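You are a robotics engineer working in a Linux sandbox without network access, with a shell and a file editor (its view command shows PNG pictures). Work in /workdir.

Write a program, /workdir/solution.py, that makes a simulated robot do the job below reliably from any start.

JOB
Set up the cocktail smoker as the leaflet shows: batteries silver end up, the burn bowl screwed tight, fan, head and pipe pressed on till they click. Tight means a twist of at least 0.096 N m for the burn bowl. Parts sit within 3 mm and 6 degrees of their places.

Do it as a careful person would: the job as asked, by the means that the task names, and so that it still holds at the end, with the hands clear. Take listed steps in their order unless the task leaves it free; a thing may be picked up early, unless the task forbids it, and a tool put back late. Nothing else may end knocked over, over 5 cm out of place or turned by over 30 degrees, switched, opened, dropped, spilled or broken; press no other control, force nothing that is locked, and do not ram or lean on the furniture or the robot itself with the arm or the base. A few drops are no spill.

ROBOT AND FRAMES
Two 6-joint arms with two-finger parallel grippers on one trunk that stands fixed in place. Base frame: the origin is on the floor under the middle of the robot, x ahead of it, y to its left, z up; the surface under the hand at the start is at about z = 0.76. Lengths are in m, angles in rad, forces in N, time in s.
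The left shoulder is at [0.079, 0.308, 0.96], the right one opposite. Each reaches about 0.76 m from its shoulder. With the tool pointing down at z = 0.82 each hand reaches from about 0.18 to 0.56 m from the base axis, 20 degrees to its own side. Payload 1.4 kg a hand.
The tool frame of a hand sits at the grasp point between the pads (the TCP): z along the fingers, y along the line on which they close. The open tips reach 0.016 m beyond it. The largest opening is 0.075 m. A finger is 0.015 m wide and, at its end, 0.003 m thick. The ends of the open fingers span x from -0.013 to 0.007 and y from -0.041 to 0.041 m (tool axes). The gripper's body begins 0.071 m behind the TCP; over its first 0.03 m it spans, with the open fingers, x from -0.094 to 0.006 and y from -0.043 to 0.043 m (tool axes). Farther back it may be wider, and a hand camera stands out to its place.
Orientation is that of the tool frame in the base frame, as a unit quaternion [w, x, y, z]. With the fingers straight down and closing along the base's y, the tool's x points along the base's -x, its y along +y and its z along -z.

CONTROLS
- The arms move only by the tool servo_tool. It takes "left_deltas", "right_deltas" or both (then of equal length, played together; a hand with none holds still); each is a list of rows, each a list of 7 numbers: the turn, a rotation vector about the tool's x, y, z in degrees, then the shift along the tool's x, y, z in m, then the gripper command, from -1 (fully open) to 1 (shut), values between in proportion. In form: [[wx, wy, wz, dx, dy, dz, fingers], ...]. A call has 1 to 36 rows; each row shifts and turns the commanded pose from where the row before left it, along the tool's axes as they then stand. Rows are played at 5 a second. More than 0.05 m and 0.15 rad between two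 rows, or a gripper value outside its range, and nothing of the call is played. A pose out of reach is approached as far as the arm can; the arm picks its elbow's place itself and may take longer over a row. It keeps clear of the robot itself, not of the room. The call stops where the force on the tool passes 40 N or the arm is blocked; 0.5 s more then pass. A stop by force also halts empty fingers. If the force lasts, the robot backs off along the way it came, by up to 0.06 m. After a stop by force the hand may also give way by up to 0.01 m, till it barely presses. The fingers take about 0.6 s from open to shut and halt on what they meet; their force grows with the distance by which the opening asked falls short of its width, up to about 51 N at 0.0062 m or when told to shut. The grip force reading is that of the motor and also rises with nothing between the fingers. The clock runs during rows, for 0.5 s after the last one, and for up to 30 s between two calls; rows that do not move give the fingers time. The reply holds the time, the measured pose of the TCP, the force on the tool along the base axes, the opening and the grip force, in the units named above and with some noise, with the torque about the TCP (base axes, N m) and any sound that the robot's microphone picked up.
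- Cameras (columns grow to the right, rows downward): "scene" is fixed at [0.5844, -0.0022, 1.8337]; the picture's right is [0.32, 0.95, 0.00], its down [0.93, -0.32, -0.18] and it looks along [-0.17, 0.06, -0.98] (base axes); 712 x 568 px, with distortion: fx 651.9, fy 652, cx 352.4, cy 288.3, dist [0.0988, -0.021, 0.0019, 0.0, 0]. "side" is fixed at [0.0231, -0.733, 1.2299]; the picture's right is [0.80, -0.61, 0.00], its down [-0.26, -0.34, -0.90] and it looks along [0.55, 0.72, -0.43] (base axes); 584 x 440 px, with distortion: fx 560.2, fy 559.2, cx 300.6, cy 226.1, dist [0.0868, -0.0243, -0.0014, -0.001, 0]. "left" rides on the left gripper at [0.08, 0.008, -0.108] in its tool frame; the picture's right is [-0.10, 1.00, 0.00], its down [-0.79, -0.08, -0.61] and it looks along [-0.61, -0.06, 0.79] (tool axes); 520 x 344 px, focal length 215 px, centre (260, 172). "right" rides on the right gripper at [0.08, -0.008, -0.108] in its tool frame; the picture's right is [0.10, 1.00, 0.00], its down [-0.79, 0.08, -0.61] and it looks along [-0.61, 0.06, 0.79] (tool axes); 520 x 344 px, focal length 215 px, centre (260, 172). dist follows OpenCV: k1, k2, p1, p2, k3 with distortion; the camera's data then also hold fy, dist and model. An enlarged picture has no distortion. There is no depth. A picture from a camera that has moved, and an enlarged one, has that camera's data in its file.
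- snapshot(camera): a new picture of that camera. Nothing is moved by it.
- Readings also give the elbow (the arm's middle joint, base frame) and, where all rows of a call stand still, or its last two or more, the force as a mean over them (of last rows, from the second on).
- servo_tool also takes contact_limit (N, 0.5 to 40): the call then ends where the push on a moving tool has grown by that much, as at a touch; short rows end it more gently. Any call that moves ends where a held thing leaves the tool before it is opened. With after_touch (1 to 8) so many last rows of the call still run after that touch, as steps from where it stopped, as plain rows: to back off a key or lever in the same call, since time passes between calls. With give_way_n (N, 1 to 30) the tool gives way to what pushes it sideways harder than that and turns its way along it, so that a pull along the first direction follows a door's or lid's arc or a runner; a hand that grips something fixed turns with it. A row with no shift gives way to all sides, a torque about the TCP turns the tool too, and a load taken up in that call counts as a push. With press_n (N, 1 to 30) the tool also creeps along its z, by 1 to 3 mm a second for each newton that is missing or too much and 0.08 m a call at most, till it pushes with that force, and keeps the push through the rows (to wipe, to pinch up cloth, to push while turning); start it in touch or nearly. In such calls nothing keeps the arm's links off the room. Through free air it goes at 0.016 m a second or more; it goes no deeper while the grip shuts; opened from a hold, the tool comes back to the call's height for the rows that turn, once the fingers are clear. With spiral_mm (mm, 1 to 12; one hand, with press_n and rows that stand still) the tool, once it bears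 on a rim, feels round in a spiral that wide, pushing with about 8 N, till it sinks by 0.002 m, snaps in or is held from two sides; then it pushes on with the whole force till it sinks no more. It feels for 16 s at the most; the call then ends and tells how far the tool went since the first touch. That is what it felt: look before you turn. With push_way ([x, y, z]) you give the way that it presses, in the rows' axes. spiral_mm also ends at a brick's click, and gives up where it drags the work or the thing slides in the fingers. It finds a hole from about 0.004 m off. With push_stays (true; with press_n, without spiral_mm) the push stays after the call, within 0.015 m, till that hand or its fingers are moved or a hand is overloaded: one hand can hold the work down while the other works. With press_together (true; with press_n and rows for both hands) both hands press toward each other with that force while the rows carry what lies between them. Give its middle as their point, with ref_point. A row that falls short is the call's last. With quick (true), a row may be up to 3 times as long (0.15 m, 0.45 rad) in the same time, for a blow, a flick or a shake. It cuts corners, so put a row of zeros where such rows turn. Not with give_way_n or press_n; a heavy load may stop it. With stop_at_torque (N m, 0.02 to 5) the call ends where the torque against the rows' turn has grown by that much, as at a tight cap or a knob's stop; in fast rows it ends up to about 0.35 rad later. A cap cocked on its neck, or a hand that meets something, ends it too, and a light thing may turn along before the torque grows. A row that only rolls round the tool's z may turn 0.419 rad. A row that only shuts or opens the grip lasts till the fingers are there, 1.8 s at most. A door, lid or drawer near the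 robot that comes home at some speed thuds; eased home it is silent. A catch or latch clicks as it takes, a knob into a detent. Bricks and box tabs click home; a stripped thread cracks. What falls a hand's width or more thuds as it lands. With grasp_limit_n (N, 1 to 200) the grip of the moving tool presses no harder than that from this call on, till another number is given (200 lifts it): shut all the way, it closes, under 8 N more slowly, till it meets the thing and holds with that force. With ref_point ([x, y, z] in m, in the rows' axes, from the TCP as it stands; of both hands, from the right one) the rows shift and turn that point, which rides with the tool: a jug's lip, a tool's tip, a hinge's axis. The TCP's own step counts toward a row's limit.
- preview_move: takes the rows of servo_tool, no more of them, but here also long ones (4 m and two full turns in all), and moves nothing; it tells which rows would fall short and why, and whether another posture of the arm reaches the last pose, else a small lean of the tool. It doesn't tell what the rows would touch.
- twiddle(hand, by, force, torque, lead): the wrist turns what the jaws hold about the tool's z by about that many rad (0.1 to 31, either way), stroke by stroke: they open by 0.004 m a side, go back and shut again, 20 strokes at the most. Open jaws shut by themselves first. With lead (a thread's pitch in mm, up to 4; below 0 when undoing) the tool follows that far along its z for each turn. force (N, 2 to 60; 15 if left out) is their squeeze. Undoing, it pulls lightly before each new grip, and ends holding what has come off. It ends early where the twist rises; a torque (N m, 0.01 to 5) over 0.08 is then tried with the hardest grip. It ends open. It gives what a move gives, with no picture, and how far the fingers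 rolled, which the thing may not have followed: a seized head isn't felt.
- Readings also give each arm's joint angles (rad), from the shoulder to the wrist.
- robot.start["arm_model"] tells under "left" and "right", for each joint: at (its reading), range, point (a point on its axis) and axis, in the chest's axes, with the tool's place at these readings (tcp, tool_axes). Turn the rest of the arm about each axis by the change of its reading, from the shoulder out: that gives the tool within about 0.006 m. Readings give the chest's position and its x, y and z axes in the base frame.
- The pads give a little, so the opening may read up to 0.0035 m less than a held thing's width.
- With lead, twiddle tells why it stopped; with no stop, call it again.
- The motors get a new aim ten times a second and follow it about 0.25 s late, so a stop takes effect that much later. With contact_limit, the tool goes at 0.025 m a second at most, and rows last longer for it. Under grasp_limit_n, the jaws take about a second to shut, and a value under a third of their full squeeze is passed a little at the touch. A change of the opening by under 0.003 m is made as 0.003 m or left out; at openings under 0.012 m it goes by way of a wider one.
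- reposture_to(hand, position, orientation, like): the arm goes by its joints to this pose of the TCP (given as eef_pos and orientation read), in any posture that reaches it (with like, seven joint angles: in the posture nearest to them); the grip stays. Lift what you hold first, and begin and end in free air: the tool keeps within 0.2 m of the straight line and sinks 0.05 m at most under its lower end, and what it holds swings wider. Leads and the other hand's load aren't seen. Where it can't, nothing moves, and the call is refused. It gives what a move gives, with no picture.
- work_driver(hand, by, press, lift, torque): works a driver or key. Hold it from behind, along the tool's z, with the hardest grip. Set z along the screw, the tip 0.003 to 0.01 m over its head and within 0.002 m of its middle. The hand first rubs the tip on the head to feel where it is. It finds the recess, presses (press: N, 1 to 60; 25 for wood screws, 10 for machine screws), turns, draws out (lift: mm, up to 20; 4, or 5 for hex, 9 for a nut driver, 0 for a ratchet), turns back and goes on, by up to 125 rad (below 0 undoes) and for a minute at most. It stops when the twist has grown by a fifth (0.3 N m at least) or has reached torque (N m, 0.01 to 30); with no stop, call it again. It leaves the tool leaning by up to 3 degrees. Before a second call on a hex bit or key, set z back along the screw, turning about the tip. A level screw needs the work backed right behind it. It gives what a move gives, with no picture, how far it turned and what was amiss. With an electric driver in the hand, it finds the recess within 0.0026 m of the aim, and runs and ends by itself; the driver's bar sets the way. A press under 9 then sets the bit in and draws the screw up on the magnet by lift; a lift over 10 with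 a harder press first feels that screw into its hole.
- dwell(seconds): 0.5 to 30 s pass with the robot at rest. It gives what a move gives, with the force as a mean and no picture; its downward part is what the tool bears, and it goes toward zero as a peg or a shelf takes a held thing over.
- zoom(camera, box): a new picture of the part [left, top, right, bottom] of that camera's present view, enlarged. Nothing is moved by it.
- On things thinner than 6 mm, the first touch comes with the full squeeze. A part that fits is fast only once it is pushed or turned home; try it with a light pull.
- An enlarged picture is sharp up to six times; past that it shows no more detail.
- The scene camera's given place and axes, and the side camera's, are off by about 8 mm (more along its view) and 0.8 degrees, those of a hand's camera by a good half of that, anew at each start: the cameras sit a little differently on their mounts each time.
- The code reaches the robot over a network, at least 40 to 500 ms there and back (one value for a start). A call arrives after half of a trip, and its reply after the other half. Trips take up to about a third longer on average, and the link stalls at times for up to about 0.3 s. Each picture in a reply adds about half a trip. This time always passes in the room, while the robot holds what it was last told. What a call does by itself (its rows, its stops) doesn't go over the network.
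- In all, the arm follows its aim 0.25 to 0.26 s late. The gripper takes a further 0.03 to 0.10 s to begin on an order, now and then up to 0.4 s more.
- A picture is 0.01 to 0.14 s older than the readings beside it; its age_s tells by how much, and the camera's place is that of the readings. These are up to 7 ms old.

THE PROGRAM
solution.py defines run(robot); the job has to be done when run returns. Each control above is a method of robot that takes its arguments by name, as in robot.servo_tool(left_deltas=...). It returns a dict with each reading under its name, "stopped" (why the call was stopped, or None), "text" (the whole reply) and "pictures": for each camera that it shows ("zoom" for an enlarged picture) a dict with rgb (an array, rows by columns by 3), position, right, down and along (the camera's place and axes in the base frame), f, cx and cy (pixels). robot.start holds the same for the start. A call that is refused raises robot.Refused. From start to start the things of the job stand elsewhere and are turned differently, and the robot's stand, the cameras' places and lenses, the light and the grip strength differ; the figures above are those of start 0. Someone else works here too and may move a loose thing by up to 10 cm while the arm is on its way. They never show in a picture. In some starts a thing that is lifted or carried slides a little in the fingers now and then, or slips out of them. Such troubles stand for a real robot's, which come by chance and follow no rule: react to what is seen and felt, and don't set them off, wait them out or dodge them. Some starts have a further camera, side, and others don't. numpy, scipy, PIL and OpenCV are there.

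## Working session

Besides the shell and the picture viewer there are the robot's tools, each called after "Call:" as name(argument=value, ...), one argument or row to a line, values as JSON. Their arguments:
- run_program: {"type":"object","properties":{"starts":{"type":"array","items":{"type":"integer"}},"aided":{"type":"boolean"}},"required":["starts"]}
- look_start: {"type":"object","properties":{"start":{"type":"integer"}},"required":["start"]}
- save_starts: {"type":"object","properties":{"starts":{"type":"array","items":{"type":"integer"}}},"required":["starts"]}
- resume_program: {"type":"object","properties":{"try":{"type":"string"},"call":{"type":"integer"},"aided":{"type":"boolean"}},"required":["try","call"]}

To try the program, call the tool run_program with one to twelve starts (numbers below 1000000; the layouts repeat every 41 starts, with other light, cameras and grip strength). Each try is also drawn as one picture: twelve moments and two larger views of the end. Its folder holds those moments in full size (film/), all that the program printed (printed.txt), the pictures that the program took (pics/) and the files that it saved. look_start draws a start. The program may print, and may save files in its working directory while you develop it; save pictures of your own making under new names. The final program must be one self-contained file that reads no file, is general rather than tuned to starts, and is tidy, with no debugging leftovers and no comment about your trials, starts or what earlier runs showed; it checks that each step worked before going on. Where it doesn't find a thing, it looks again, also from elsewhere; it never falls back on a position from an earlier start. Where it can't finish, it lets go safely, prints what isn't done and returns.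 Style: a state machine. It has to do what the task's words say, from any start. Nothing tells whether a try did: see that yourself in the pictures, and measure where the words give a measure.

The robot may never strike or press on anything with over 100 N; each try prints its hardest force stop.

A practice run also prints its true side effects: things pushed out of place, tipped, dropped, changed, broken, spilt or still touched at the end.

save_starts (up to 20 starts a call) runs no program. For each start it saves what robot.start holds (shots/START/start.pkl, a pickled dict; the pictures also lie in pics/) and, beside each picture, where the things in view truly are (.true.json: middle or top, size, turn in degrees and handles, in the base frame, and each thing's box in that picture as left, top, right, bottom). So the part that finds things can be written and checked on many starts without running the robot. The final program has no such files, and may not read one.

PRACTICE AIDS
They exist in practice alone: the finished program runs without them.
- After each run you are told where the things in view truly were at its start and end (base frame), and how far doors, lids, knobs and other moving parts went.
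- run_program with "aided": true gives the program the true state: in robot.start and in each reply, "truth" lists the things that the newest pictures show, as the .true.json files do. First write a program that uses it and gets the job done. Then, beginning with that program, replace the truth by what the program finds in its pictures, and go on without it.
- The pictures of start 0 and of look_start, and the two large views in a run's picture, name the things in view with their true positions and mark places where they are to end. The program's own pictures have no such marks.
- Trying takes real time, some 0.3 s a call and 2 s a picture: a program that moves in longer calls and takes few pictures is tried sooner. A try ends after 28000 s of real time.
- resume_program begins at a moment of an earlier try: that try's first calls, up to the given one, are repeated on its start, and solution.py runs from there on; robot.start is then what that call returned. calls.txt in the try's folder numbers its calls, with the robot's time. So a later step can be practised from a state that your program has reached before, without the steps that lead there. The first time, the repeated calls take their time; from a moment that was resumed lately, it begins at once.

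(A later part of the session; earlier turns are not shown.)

Call:
run_program(
  starts=[65,66,67,68,69,70,102,103,104,105,106,107],
)

```text
start 65: the program ran to its end; ended at 999 s after 690 calls; force stops 0; side effects: none; picture: runs/049_start65/film.png
truly, at the start (base frame, m): battery middle [0.523, -0.2, 0.799], turned -87.0 degrees; battery middle [0.526, -0.252, 0.799], turned -87.0 degrees; oak pellet middle [0.528, -0.304, 0.789], turned -87.0 degrees; rocks glass middle [0.385, 0.175, 0.792], turned -82.0 degrees; ice ball middle [0.396, 0.344, 0.783], turned -94.0 degrees; smoke dome middle [0.576, 0.355, 0.825], turned -73.0 degrees; fan wheel middle [0.45, -0.184, 0.767], turned -82.0 degrees; smoker head middle [0.437, -0.277, 0.782], turned -76.0 degrees; burn bowl middle [0.424, -0.354, 0.773], turned -70.0 degrees; smoke pipe middle [0.634, -0.288, 0.815], turned 97.0 degrees; saucer middle [0.239, -0.797, 0.93], turned -180.0 degrees; smoker board middle [0.551, 0.054, 0.806], turned -90.0 degrees; top left island unit drawer middle [-0.001, -0.726, 0.783], slid to 0.0 (shut 0.0, open 0.475); ice mould middle [0.396, 0.344, 0.765], turned -94.0 degrees; hibiscus bottle middle [0.55, -0.674, 0.793], turned 3.0 degrees
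truly, at the end (base frame, m): battery middle [0.559, -0.01, 0.829], turned -36.0 degrees; battery middle [0.539, -0.01, 0.829], turned -62.0 degrees; oak pellet middle [0.548, -0.048, 0.89], turned -59.0 degrees; rocks glass middle [0.549, 0.115, 0.812], turned -100.0 degrees; ice ball middle [0.55, 0.116, 0.81], turned -121.0 degrees; smoke dome middle [0.55, 0.115, 0.845], turned -91.0 degrees; fan wheel middle [0.549, -0.041, 0.849], turned -72.0 degrees; smoker head middle [0.549, -0.029, 0.857], turned -90.0 degrees; burn bowl middle [0.549, -0.047, 0.876], turned 152.0 degrees; smoke pipe middle [0.549, 0.055, 0.905], turned -90.0 degrees; ice mould middle [0.396, 0.344, 0.765], turned -94.0 degrees; saucer middle [0.239, -0.797, 0.93], turned -180.0 degrees; shot glass middle [0.054, -0.808, 0.95], turned -180.0 degrees; top left island unit drawer middle [-0.001, -0.726, 0.783], slid to 0.0 (shut 0.0, open 0.475)
truly, parts that move: top left island unit drawer slides from 0 (shut) to 475 (open) mm: 0 at the start, 0 to 0 on the way, 0 at the end
The smoker is set up.

start 66: the program ran to its end; ended at 1062 s after 693 calls; force stops 0; side effects: none; picture: runs/049_start66/film.png
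truly, at the start (base frame, m): battery middle [0.539, -0.213, 0.799], turned -86.0 degrees; battery middle [0.543, -0.265, 0.799], turned -86.0 degrees; oak pellet middle [0.547, -0.317, 0.789], turned -86.0 degrees; rocks glass middle [0.469, 0.217, 0.792], turned -120.0 degrees; ice ball middle [0.443, 0.374, 0.783], turned -68.0 degrees; smoke dome middle [0.632, 0.337, 0.825], turned -65.0 degrees; fan wheel middle [0.423, -0.097, 0.767], turned -93.0 degrees; smoker head middle [0.452, -0.297, 0.782], turned -114.0 degrees; burn bowl middle [0.371, -0.241, 0.773], turned -82.0 degrees; smoke pipe middle [0.706, -0.322, 0.815], turned 66.0 degrees; smoker board middle [0.552, 0.018, 0.806], turned -92.0 degrees; ice mould middle [0.443, 0.374, 0.765], turned -68.0 degrees; hibiscus bottle middle [0.528, -0.71, 0.793], turned 1.0 degrees; top left island unit drawer middle [-0.026, -0.743, 0.783], slid to 0.0 (shut 0.0, open 0.475); parts holder middle [0.543, -0.265, 0.774], turned -86.0 degrees
truly, at the end (base frame, m): battery middle [0.561, -0.045, 0.829], turned -50.0 degrees; battery middle [0.54, -0.045, 0.829], turned -72.0 degrees; oak pellet middle [0.55, -0.083, 0.891], turned -60.0 degrees; rocks glass middle [0.553, 0.08, 0.812], turned -141.0 degrees; ice ball middle [0.555, 0.079, 0.81], turned -100.0 degrees; smoke dome middle [0.553, 0.08, 0.845], turned -87.0 degrees; fan wheel middle [0.549, -0.076, 0.849], turned -110.0 degrees; smoker head middle [0.55, -0.064, 0.857], turned -92.0 degrees; burn bowl middle [0.549, -0.082, 0.877], turned 117.0 degrees; smoke pipe middle [0.552, 0.019, 0.905], turned -91.0 degrees; ice mould middle [0.444, 0.375, 0.765], turned -70.0 degrees; saucer middle [0.212, -0.823, 0.93], turned 178.0 degrees
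truly, parts that move: top left island unit drawer slides from 0 (shut) to 475 (open) mm: 0 at the start, 0 to 0 on the way, 0 at the end
The smoker is set up.

start 67: the program ran to its end; ended at 1055 s after 762 calls; force stops 0; side effects: none; picture: runs/049_start67/film.png
truly, at the start (base frame, m): battery middle [0.531, -0.145, 0.799], turned -67.0 degrees; battery middle [0.552, -0.193, 0.799], turned -67.0 degrees; oak pellet middle [0.572, -0.241, 0.789], turned -67.0 degrees; rocks glass middle [0.512, 0.274, 0.792], turned -91.0 degrees; ice ball middle [0.398, 0.276, 0.783], turned -102.0 degrees; smoke dome middle [0.548, 0.404, 0.825], turned -106.0 degrees; fan wheel middle [0.354, -0.046, 0.767], turned -84.0 degrees; smoker head middle [0.425, -0.244, 0.782], turned -86.0 degrees; burn bowl middle [0.426, -0.339, 0.773], turned -58.0 degrees; smoke pipe middle [0.688, -0.252, 0.815], turned 96.0 degrees; saucer middle [0.271, -0.794, 0.93], turned -176.0 degrees; ice mould middle [0.398, 0.276, 0.765], turned -102.0 degrees; smoker board middle [0.522, 0.078, 0.806], turned -86.0 degrees; top left island unit drawer middle [0.026, -0.739, 0.783], slid to 0.0 (shut 0.0, open 0.475); hibiscus bottle middle [0.573, -0.649, 0.793], turned 7.0 degrees; leaflet middle [0.697, 0.091, 0.905], turned -86.0 degrees
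truly, at the end (base frame, m): battery middle [0.535, 0.015, 0.829], turned -44.0 degrees; battery middle [0.516, 0.014, 0.829], turned -62.0 degrees; oak pellet middle [0.529, -0.023, 0.891], turned -45.0 degrees; rocks glass middle [0.516, 0.139, 0.812], turned -109.0 degrees; ice ball middle [0.518, 0.139, 0.81], turned -108.0 degrees; smoke dome middle [0.516, 0.139, 0.845], turned -124.0 degrees; fan wheel middle [0.528, -0.016, 0.849], turned -104.0 degrees; smoker head middle [0.527, -0.004, 0.857], turned -87.0 degrees; burn bowl middle [0.529, -0.022, 0.877], turned 166.0 degrees; smoke pipe middle [0.521, 0.079, 0.905], turned -85.0 degrees; saucer middle [0.271, -0.794, 0.93], turned -176.0 degrees; ice mould middle [0.398, 0.276, 0.765], turned -101.0 degrees; shot glass middle [0.087, -0.817, 0.95], turned -176.0 degrees
truly, parts that move: top left island unit drawer slides from 0 (shut) to 475 (open) mm: 0 at the start, 0 to 0 on the way, 0 at the end
The smoker is set up.

start 68: the program ran to its end; ended at 1136 s after 674 calls; force stops 0; side effects: none; picture: runs/049_start68/film.png
truly, at the start (base frame, m): battery middle [0.561, -0.228, 0.799], turned -109.0 degrees; battery middle [0.544, -0.278, 0.799], turned -109.0 degrees; oak pellet middle [0.528, -0.327, 0.789], turned -109.0 degrees; rocks glass middle [0.443, 0.166, 0.792], turned -134.0 degrees; ice ball middle [0.46, 0.255, 0.783], turned -125.0 degrees; smoke dome middle [0.622, 0.31, 0.825], turned -72.0 degrees; fan wheel middle [0.394, -0.089, 0.767], turned -77.0 degrees; smoker head middle [0.408, -0.271, 0.782], turned -104.0 degrees; burn bowl middle [0.401, -0.39, 0.773], turned -111.0 degrees; smoke pipe middle [0.691, -0.364, 0.815],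 turned 69.0 degrees; saucer middle [0.137, -0.81, 0.93], turned 173.0 degrees; smoker board middle [0.551, -0.004, 0.806], turned -97.0 degrees; ice mould middle [0.46, 0.255, 0.765], turned -125.0 degrees; hibiscus bottle middle [0.461, -0.726, 0.793], turned -4.0 degrees; top left island unit drawer middle [-0.093, -0.709, 0.783], slid to 0.0 (shut 0.0, open 0.475)
truly, at the end (base frame, m): battery middle [0.553, -0.068, 0.829], turned -77.0 degrees; battery middle [0.534, -0.065, 0.829], turned -98.0 degrees; oak pellet middle [0.541, -0.104, 0.891], turned -87.0 degrees; rocks glass middle [0.558, 0.057, 0.812], turned -141.0 degrees; ice ball middle [0.557, 0.057, 0.81], turned -152.0 degrees; smoke dome middle [0.557, 0.057, 0.845], turned -99.0 degrees; fan wheel middle [0.54, -0.098, 0.849], turned -115.0 degrees; smoker head middle [0.542, -0.086, 0.857], turned -96.0 degrees; burn bowl middle [0.54, -0.104, 0.877], turned 103.0 degrees; smoke pipe middle [0.551, -0.003, 0.905], turned -96.0 degrees; saucer middle [0.137, -0.81, 0.93], turned 173.0 degrees
truly, parts that move: top left island unit drawer slides from 0 (shut) to 475 (open) mm: 0 at the start, 0 to 0 on the way, 0 at the end
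The smoker is set up.

start 69: the program ran to its end; ended at 1009 s after 713 calls; force stops 0; side effects: none; picture: runs/049_start69/film.png
truly, at the start (base frame, m): battery middle [0.507, -0.195, 0.799], turned -81.0 degrees; battery middle [0.515, -0.246, 0.799], turned -81.0 degrees; oak pellet middle [0.523, -0.297, 0.789], turned -81.0 degrees; rocks glass middle [0.412, 0.182, 0.792], turned -87.0 degrees; ice ball middle [0.436, 0.344, 0.783], turned -124.0 degrees; smoke dome middle [0.584, 0.288, 0.825], turned -97.0 degrees; fan wheel middle [0.356, -0.186, 0.767], turned -86.0 degrees; smoker head middle [0.38, -0.282, 0.782], turned -97.0 degrees; burn bowl middle [0.346, -0.352, 0.773], turned -110.0 degrees; smoke pipe middle [0.656, -0.329, 0.815], turned 84.0 degrees; ice mould middle [0.436, 0.344, 0.765], turned -124.0 degrees; parts holder middle [0.515, -0.246, 0.774], turned -81.0 degrees; smoker board middle [0.532, 0.009, 0.806], turned -94.0 degrees; parts holder middle [0.656, -0.33, 0.791], turned -96.0 degrees
truly, at the end (base frame, m): battery middle [0.538, -0.055, 0.829], turned -64.0 degrees; battery middle [0.518, -0.053, 0.829], turned -74.0 degrees; oak pellet middle [0.526, -0.091, 0.891], turned -69.0 degrees; rocks glass middle [0.537, 0.071, 0.812], turned -110.0 degrees; ice ball middle [0.537, 0.07, 0.81], turned -157.0 degrees; smoke dome middle [0.537, 0.07, 0.845], turned -120.0 degrees; fan wheel middle [0.525, -0.085, 0.849], turned -77.0 degrees; smoker head middle [0.527, -0.073, 0.857], turned -94.0 degrees; burn bowl middle [0.526, -0.091, 0.877], turned 106.0 degrees; smoke pipe middle [0.533, 0.01, 0.905], turned -94.0 degrees; ice mould middle [0.436, 0.344, 0.765], turned -124.0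 degrees; saucer middle [0.156, -0.816, 0.93], turned 176.0 degrees
The smoker is set up.

start 70: the program ran to its end; ended at 1002 s after 696 calls; force stops 0; side effects: none; picture: runs/049_start70/film.png
truly, at the start (base frame, m): battery middle [0.534, -0.197, 0.799], turned -97.0 degrees; battery middle [0.528, -0.249, 0.799], turned -97.0 degrees; oak pellet middle [0.522, -0.301, 0.789], turned -97.0 degrees; rocks glass middle [0.464, 0.247, 0.792], turned -88.0 degrees; ice ball middle [0.474, 0.407, 0.783], turned -83.0 degrees; smoke dome middle [0.587, 0.355, 0.825], turned -86.0 degrees; fan wheel middle [0.424, -0.085, 0.767], turned -72.0 degrees; smoker head middle [0.408, -0.232, 0.782], turned -90.0 degrees; burn bowl middle [0.372, -0.3, 0.773], turned -86.0 degrees; smoke pipe middle [0.645, -0.286, 0.815], turned 88.0 degrees; parts holder middle [0.528, -0.249, 0.774], turned -97.0 degrees; smoker board middle [0.549, 0.06, 0.806], turned -91.0 degrees; parts holder middle [0.645, -0.286, 0.791], turned -92.0 degrees
truly, at the end (base frame, m): battery middle [0.556, -0.003, 0.829], turned -77.0 degrees; battery middle [0.536, -0.003, 0.829], turned -74.0 degrees; oak pellet middle [0.547, -0.041, 0.891], turned -58.0 degrees; rocks glass middle [0.548, 0.121, 0.812], turned -110.0 degrees; ice ball middle [0.549, 0.121, 0.81], turned -117.0 degrees; smoke dome middle [0.548, 0.121, 0.845], turned -109.0 degrees; fan wheel middle [0.546, -0.034, 0.849], turned -72.0 degrees; smoker head middle [0.546, -0.022, 0.857], turned -92.0 degrees; burn bowl middle [0.546, -0.04, 0.877], turned 140.0 degrees; smoke pipe middle [0.548, 0.061, 0.905], turned -90.0 degrees; saucer middle [0.225, -0.787, 0.93], turned 179.0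 degrees; ice mould middle [0.474, 0.408, 0.765], turned -83.0 degrees
The bowl has left the fingers.
The smoker is set up.

start 102: the program ran to its end; ended at 1335 s after 1131 calls; force stops 0; side effects: none; picture: runs/049_start102/film.png
truly, at the start (base frame, m): battery middle [0.548, -0.221, 0.799], turned -91.0 degrees; battery middle [0.547, -0.273, 0.799], turned -91.0 degrees; oak pellet middle [0.546, -0.325, 0.789], turned -91.0 degrees; rocks glass middle [0.536, 0.226, 0.792], turned -123.0 degrees; ice ball middle [0.406, 0.202, 0.783], turned -67.0 degrees; smoke dome middle [0.673, 0.308, 0.825], turned -90.0 degrees; fan wheel middle [0.4, -0.2, 0.767], turned -110.0 degrees; smoker head middle [0.38, -0.308, 0.782], turned -108.0 degrees; burn bowl middle [0.46, -0.387, 0.773], turned -131.0 degrees; smoke pipe middle [0.648, -0.357, 0.815], turned 98.0 degrees; ice mould middle [0.406, 0.202, 0.765], turned -67.0 degrees; saucer middle [0.161, -0.826, 0.93], turned 175.0 degrees; smoker board middle [0.547, -0.006, 0.806], turned -95.0 degrees; hibiscus bottle middle [0.482, -0.731, 0.793], turned -2.0 degrees; top left island unit drawer middle [-0.072, -0.733, 0.783], slid to 0.0 (shut 0.0, open 0.475)
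truly, at the end (base frame, m): battery middle [0.551, -0.071, 0.829], turned -53.0 degrees; battery middle [0.531, -0.068, 0.829], turned -74.0 degrees; oak pellet middle [0.538, -0.106, 0.89], turned -64.0 degrees; rocks glass middle [0.609, 0.192, 0.787], turned -96.0 degrees; ice ball middle [0.406, 0.202, 0.783], turned -67.0 degrees; smoke dome middle [0.673, 0.308, 0.825], turned -90.0 degrees; fan wheel middle [0.539, -0.1, 0.849], turned -68.0 degrees; smoker head middle [0.54, -0.088, 0.857], turned -95.0 degrees; burn bowl middle [0.538, -0.106, 0.876], turned 85.0 degrees; smoke pipe middle [0.648, -0.357, 0.815], turned 98.0 degrees; saucer middle [0.161, -0.826, 0.93], turned 175.0 degrees; ice mould middle [0.406, 0.202, 0.765], turned -67.0 degrees
truly, parts that move: top left island unit drawer slides from 0 (shut) to 475 (open) mm: 0 at the start, 0 to 0 on the way, 0 at the end
The glass has left the fingers.
Not done: glass, ice, dome, pipe

start 103: the program ran to its end; ended at 1224 s after 695 calls; force stops 0; side effects: none; picture: runs/049_start103/film.png
truly, at the start (base frame, m): battery middle [0.52, -0.195, 0.799], turned -74.0 degrees; battery middle [0.534, -0.245, 0.799], turned -74.0 degrees; oak pellet middle [0.548, -0.295, 0.789], turned -74.0 degrees; rocks glass middle [0.388, 0.165, 0.792], turned -119.0 degrees; ice ball middle [0.411, 0.332, 0.783], turned -55.0 degrees; smoke dome middle [0.639, 0.389, 0.825], turned -93.0 degrees; fan wheel middle [0.369, -0.131, 0.767], turned -84.0 degrees; smoker head middle [0.435, -0.226, 0.782], turned -68.0 degrees; burn bowl middle [0.452, -0.332, 0.773], turned -92.0 degrees; smoke pipe middle [0.636, -0.249, 0.815], turned 84.0 degrees; saucer middle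 [0.274, -0.79, 0.93], turned -176.0 degrees; smoker board middle [0.53, 0.079, 0.806], turned -86.0 degrees; top left island unit drawer middle [0.03, -0.734, 0.783], slid to 0.0 (shut 0.0, open 0.475); ice mould middle [0.411, 0.332, 0.765], turned -55.0 degrees; hibiscus bottle middle [0.577, -0.647, 0.793], turned 7.0 degrees
truly, at the end (base frame, m): battery middle [0.543, 0.016, 0.829], turned -47.0 degrees; battery middle [0.523, 0.014, 0.829], turned -60.0 degrees; oak pellet middle [0.535, -0.023, 0.89], turned -34.0 degrees; rocks glass middle [0.525, 0.14, 0.812], turned -116.0 degrees; ice ball middle [0.525, 0.139, 0.81], turned -81.0 degrees; smoke dome middle [0.525, 0.139, 0.845], turned -122.0 degrees; fan wheel middle [0.534, -0.016, 0.849], turned -103.0 degrees; smoker head middle [0.534, -0.004, 0.857], turned -87.0 degrees; burn bowl middle [0.535, -0.022, 0.876], turned 133.0 degrees; smoke pipe middle [0.529, 0.08, 0.905], turned -86.0 degrees; saucer middle [0.274, -0.79, 0.93], turned -176.0 degrees; ice mould middle [0.411, 0.332, 0.765], turned -55.0 degrees; shot glass middle [0.09, -0.813, 0.95], turned -176.0 degrees; top left island unit drawer middle [0.03, -0.734, 0.783], slid to 0.0 (shut 0.0, open 0.475)
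truly, parts that move: top left island unit drawer slides from 0 (shut) to 475 (open) mm: 0 at the start, 0 to 0 on the way, 0 at the end
The smoker is set up.

start 104: the program ran to its end; ended at 1074 s after 670 calls; force stops 0; side effects: none; picture: runs/049_start104/film.png
truly, at the start (base frame, m): battery middle [0.491, -0.296, 0.799], turned -95.0 degrees; battery middle [0.487, -0.348, 0.799], turned -95.0 degrees; oak pellet middle [0.482, -0.4, 0.789], turned -95.0 degrees; rocks glass middle [0.564, 0.197, 0.792], turned -107.0 degrees; ice ball middle [0.561, 0.285, 0.783], turned -112.0 degrees; smoke dome middle [0.705, 0.244, 0.825], turned -59.0 degrees; fan wheel middle [0.422, -0.297, 0.767], turned -92.0 degrees; smoker head middle [0.358, -0.262, 0.782], turned -101.0 degrees; burn bowl middle [0.381, -0.427, 0.773], turned -117.0 degrees; smoke pipe middle [0.601, -0.384, 0.815], turned 76.0 degrees; saucer middle [0.135, -0.859, 0.93], turned 173.0 degrees; smoker board middle [0.55, -0.053, 0.806], turned -97.0 degrees; parts holder middle [0.487, -0.348, 0.774], turned -95.0 degrees; top left island unit drawer middle [-0.094, -0.758, 0.783], slid to 0.0 (shut 0.0, open 0.475); hibiscus bottle middle [0.46, -0.775, 0.793], turned -4.0 degrees
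truly, at the end (base frame, m): battery middle [0.552, -0.117, 0.829], turned -57.0 degrees; battery middle [0.532, -0.114, 0.829], turned -78.0 degrees; oak pellet middle [0.538, -0.153, 0.89], turned -77.0 degrees; rocks glass middle [0.557, 0.009, 0.812], turned -133.0 degrees; ice ball middle [0.559, 0.007, 0.81], turned -137.0 degrees; smoke dome middle [0.557, 0.008, 0.845], turned -84.0 degrees; fan wheel middle [0.538, -0.146, 0.849], turned -35.0 degrees; smoker head middle [0.54, -0.134, 0.857], turned -96.0 degrees; burn bowl middle [0.538, -0.152, 0.876], turned 97.0 degrees; smoke pipe middle [0.55, -0.052, 0.905], turned -96.0 degrees; parts holder middle [0.486, -0.346, 0.774], turned -95.0 degrees; saucer middle [0.135, -0.859, 0.93], turned 173.0 degrees
truly, parts that move: top left island unit drawer slides from 0 (shut) to 475 (open) mm: 0 at the start, 0 to 0 on the way, 0 at the end
The smoker is set up.

start 105: the program ran to its end; ended at 1479 s after 866 calls; force stops 0; side effects: none; picture: runs/049_start105/film.png
truly, at the start (base frame, m): battery middle [0.542, -0.247, 0.799], turned -109.0 degrees; battery middle [0.525, -0.296, 0.799], turned -109.0 degrees; oak pellet middle [0.508, -0.345, 0.789], turned -109.0 degrees; rocks glass middle [0.461, 0.2, 0.792], turned -71.0 degrees; ice ball middle [0.477, 0.29, 0.783], turned -102.0 degrees; smoke dome middle [0.603, 0.271, 0.825], turned -88.0 degrees; fan wheel middle [0.389, -0.194, 0.767], turned -77.0 degrees; smoker head middle [0.362, -0.323, 0.782], turned -86.0 degrees; burn bowl middle [0.485, -0.432, 0.773], turned -112.0 degrees; smoke pipe middle [0.664, -0.378, 0.815], turned 115.0 degrees; saucer middle [0.137, -0.833, 0.93], turned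 173.0 degrees; smoker board middle [0.548, -0.026, 0.806], turned -97.0 degrees; ice mould middle [0.477, 0.29, 0.765], turned -102.0 degrees; hibiscus bottle middle [0.461, -0.748, 0.793], turned -4.0 degrees; top left island unit drawer middle [-0.093, -0.733, 0.783], slid to 0.0 (shut 0.0, open 0.475); parts holder middle [0.525, -0.296, 0.774], turned -109.0 degrees
truly, at the end (base frame, m): battery middle [0.551, -0.09, 0.829], turned -78.0 degrees; battery middle [0.531, -0.087, 0.829], turned -99.0 degrees; oak pellet middle [0.539, -0.126, 0.891], turned -66.0 degrees; rocks glass middle [0.555, 0.035, 0.812], turned -97.0 degrees; ice ball middle [0.554, 0.036, 0.81], turned -126.0 degrees; smoke dome middle [0.555, 0.036, 0.845], turned -121.0 degrees; fan wheel middle [0.538, -0.12, 0.849], turned -75.0 degrees; smoker head middle [0.539, -0.108, 0.857], turned -96.0 degrees; burn bowl middle [0.538, -0.126, 0.877], turned 103.0 degrees; smoke pipe middle [0.549, -0.025, 0.905], turned -96.0 degrees; saucer middle [0.137, -0.833, 0.93], turned 173.0 degrees; ice mould middle [0.477, 0.29, 0.765], turned -107.0 degrees
truly, parts that move: top left island unit drawer slides from 0 (shut) to 475 (open) mm: 0 at the start, 0 to 0 on the way, 0 at the end
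The head has left the fingers.
The head has left the fingers.
The dome has left the fingers.
The smoker is set up.

start 106: the program ran to its end; ended at 1419 s after 738 calls; force stops 0; side effects: none; picture: runs/049_start106/film.png
truly, at the start (base frame, m): battery middle [0.523, -0.2, 0.799], turned -87.0 degrees; battery middle [0.525, -0.252, 0.799], turned -87.0 degrees; oak pellet middle [0.528, -0.304, 0.789], turned -87.0 degrees; rocks glass middle [0.385, 0.175, 0.792], turned -82.0 degrees; ice ball middle [0.396, 0.343, 0.783], turned -94.0 degrees; smoke dome middle [0.577, 0.355, 0.825], turned -73.0 degrees; fan wheel middle [0.45, -0.184, 0.767], turned -82.0 degrees; smoker head middle [0.437, -0.278, 0.782], turned -76.0 degrees; burn bowl middle [0.424, -0.354, 0.773], turned -70.0 degrees; smoke pipe middle [0.634, -0.288, 0.815], turned 97.0 degrees; saucer middle [0.239, -0.798, 0.93], turned -180.0 degrees; shot glass middle [0.054, -0.808, 0.95], turned -180.0 degrees; smoker board middle [0.551, 0.053, 0.806], turned -90.0 degrees; top left island unit drawer middle [-0.002, -0.726, 0.783], slid to 0.0 (shut 0.0, open 0.475); ice mould middle [0.396, 0.343, 0.765], turned -94.0 degrees; hibiscus bottle middle [0.55, -0.675, 0.793], turned 3.0 degrees
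truly, at the end (base frame, m): battery middle [0.561, -0.01, 0.829], turned -53.0 degrees; battery middle [0.54, -0.01, 0.829], turned -58.0 degrees; oak pellet middle [0.552, -0.047, 0.89], turned -58.0 degrees; rocks glass middle [0.55, 0.115, 0.812], turned -97.0 degrees; ice ball middle [0.552, 0.114, 0.81], turned -119.0 degrees; smoke dome middle [0.549, 0.115, 0.845], turned -88.0 degrees; fan wheel middle [0.551, -0.041, 0.849], turned -71.0 degrees; smoker head middle [0.551, -0.029, 0.857], turned -89.0 degrees; burn bowl middle [0.551, -0.047, 0.876], turned 144.0 degrees; smoke pipe middle [0.55, 0.054, 0.905], turned -89.0 degrees; ice mould middle [0.396, 0.343, 0.765], turned -94.0 degrees; saucer middle [0.239, -0.798, 0.93], turned -180.0 degrees; shot glass middle [0.054, -0.808, 0.95], turned -180.0 degrees; top left island unit drawer middle [-0.002, -0.726, 0.783], slid to 0.0 (shut 0.0, open 0.475)
truly, parts that move: top left island unit drawer slides from 0 (shut) to 475 (open) mm: 0 at the start, 0 to 0 on the way, 0 at the end
The smoker is set up.

start 107: the program ran to its end; ended at 1084 s after 716 calls; force stops 0; side effects: none; picture: runs/049_start107/film.png
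truly, at the start (base frame, m): battery middle [0.539, -0.213, 0.799], turned -86.0 degrees; battery middle [0.543, -0.265, 0.799], turned -86.0 degrees; oak pellet middle [0.547, -0.317, 0.789], turned -86.0 degrees; rocks glass middle [0.469, 0.217, 0.792], turned -120.0 degrees; ice ball middle [0.443, 0.374, 0.783], turned -68.0 degrees; smoke dome middle [0.632, 0.337, 0.825], turned -65.0 degrees; fan wheel middle [0.423, -0.097, 0.767], turned -93.0 degrees; smoker head middle [0.452, -0.297, 0.782], turned -114.0 degrees; burn bowl middle [0.371, -0.241, 0.773], turned -82.0 degrees; smoke pipe middle [0.706, -0.322, 0.815], turned 66.0 degrees; saucer middle [0.212, -0.823, 0.93], turned 178.0 degrees; smoker board middle [0.552, 0.018, 0.806], turned -92.0 degrees; hibiscus bottle middle [0.528, -0.71, 0.793], turned 1.0 degrees; ice mould middle [0.443, 0.374, 0.765], turned -68.0 degrees; top left island unit drawer middle [-0.026, -0.743, 0.783], slid to 0.0 (shut 0.0, open 0.475); parts holder middle [0.543, -0.265, 0.774], turned -86.0 degrees
truly, at the end (base frame, m): battery middle [0.56, -0.045, 0.829], turned -53.0 degrees; battery middle [0.54, -0.045, 0.829], turned -67.0 degrees; oak pellet middle [0.55, -0.082, 0.89], turned -56.0 degrees; rocks glass middle [0.553, 0.08, 0.812], turned -141.0 degrees; ice ball middle [0.553, 0.079, 0.81], turned -100.0 degrees; smoke dome middle [0.553, 0.079, 0.845], turned -86.0 degrees; fan wheel middle [0.549, -0.076, 0.849], turned -110.0 degrees; smoker head middle [0.55, -0.064, 0.857], turned -92.0 degrees; burn bowl middle [0.549, -0.082, 0.876], turned 118.0 degrees; smoke pipe middle [0.552, 0.019, 0.905], turned -91.0 degrees; ice mould middle [0.443, 0.374, 0.765], turned -68.0 degrees;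 saucer middle [0.212, -0.823, 0.93], turned 178.0 degrees
truly, parts that move: top left island unit drawer slides from 0 (shut) to 475 (open) mm: 0 at the start, 0 to 0 on the way, 0 at the end
The smoker is set up.
```

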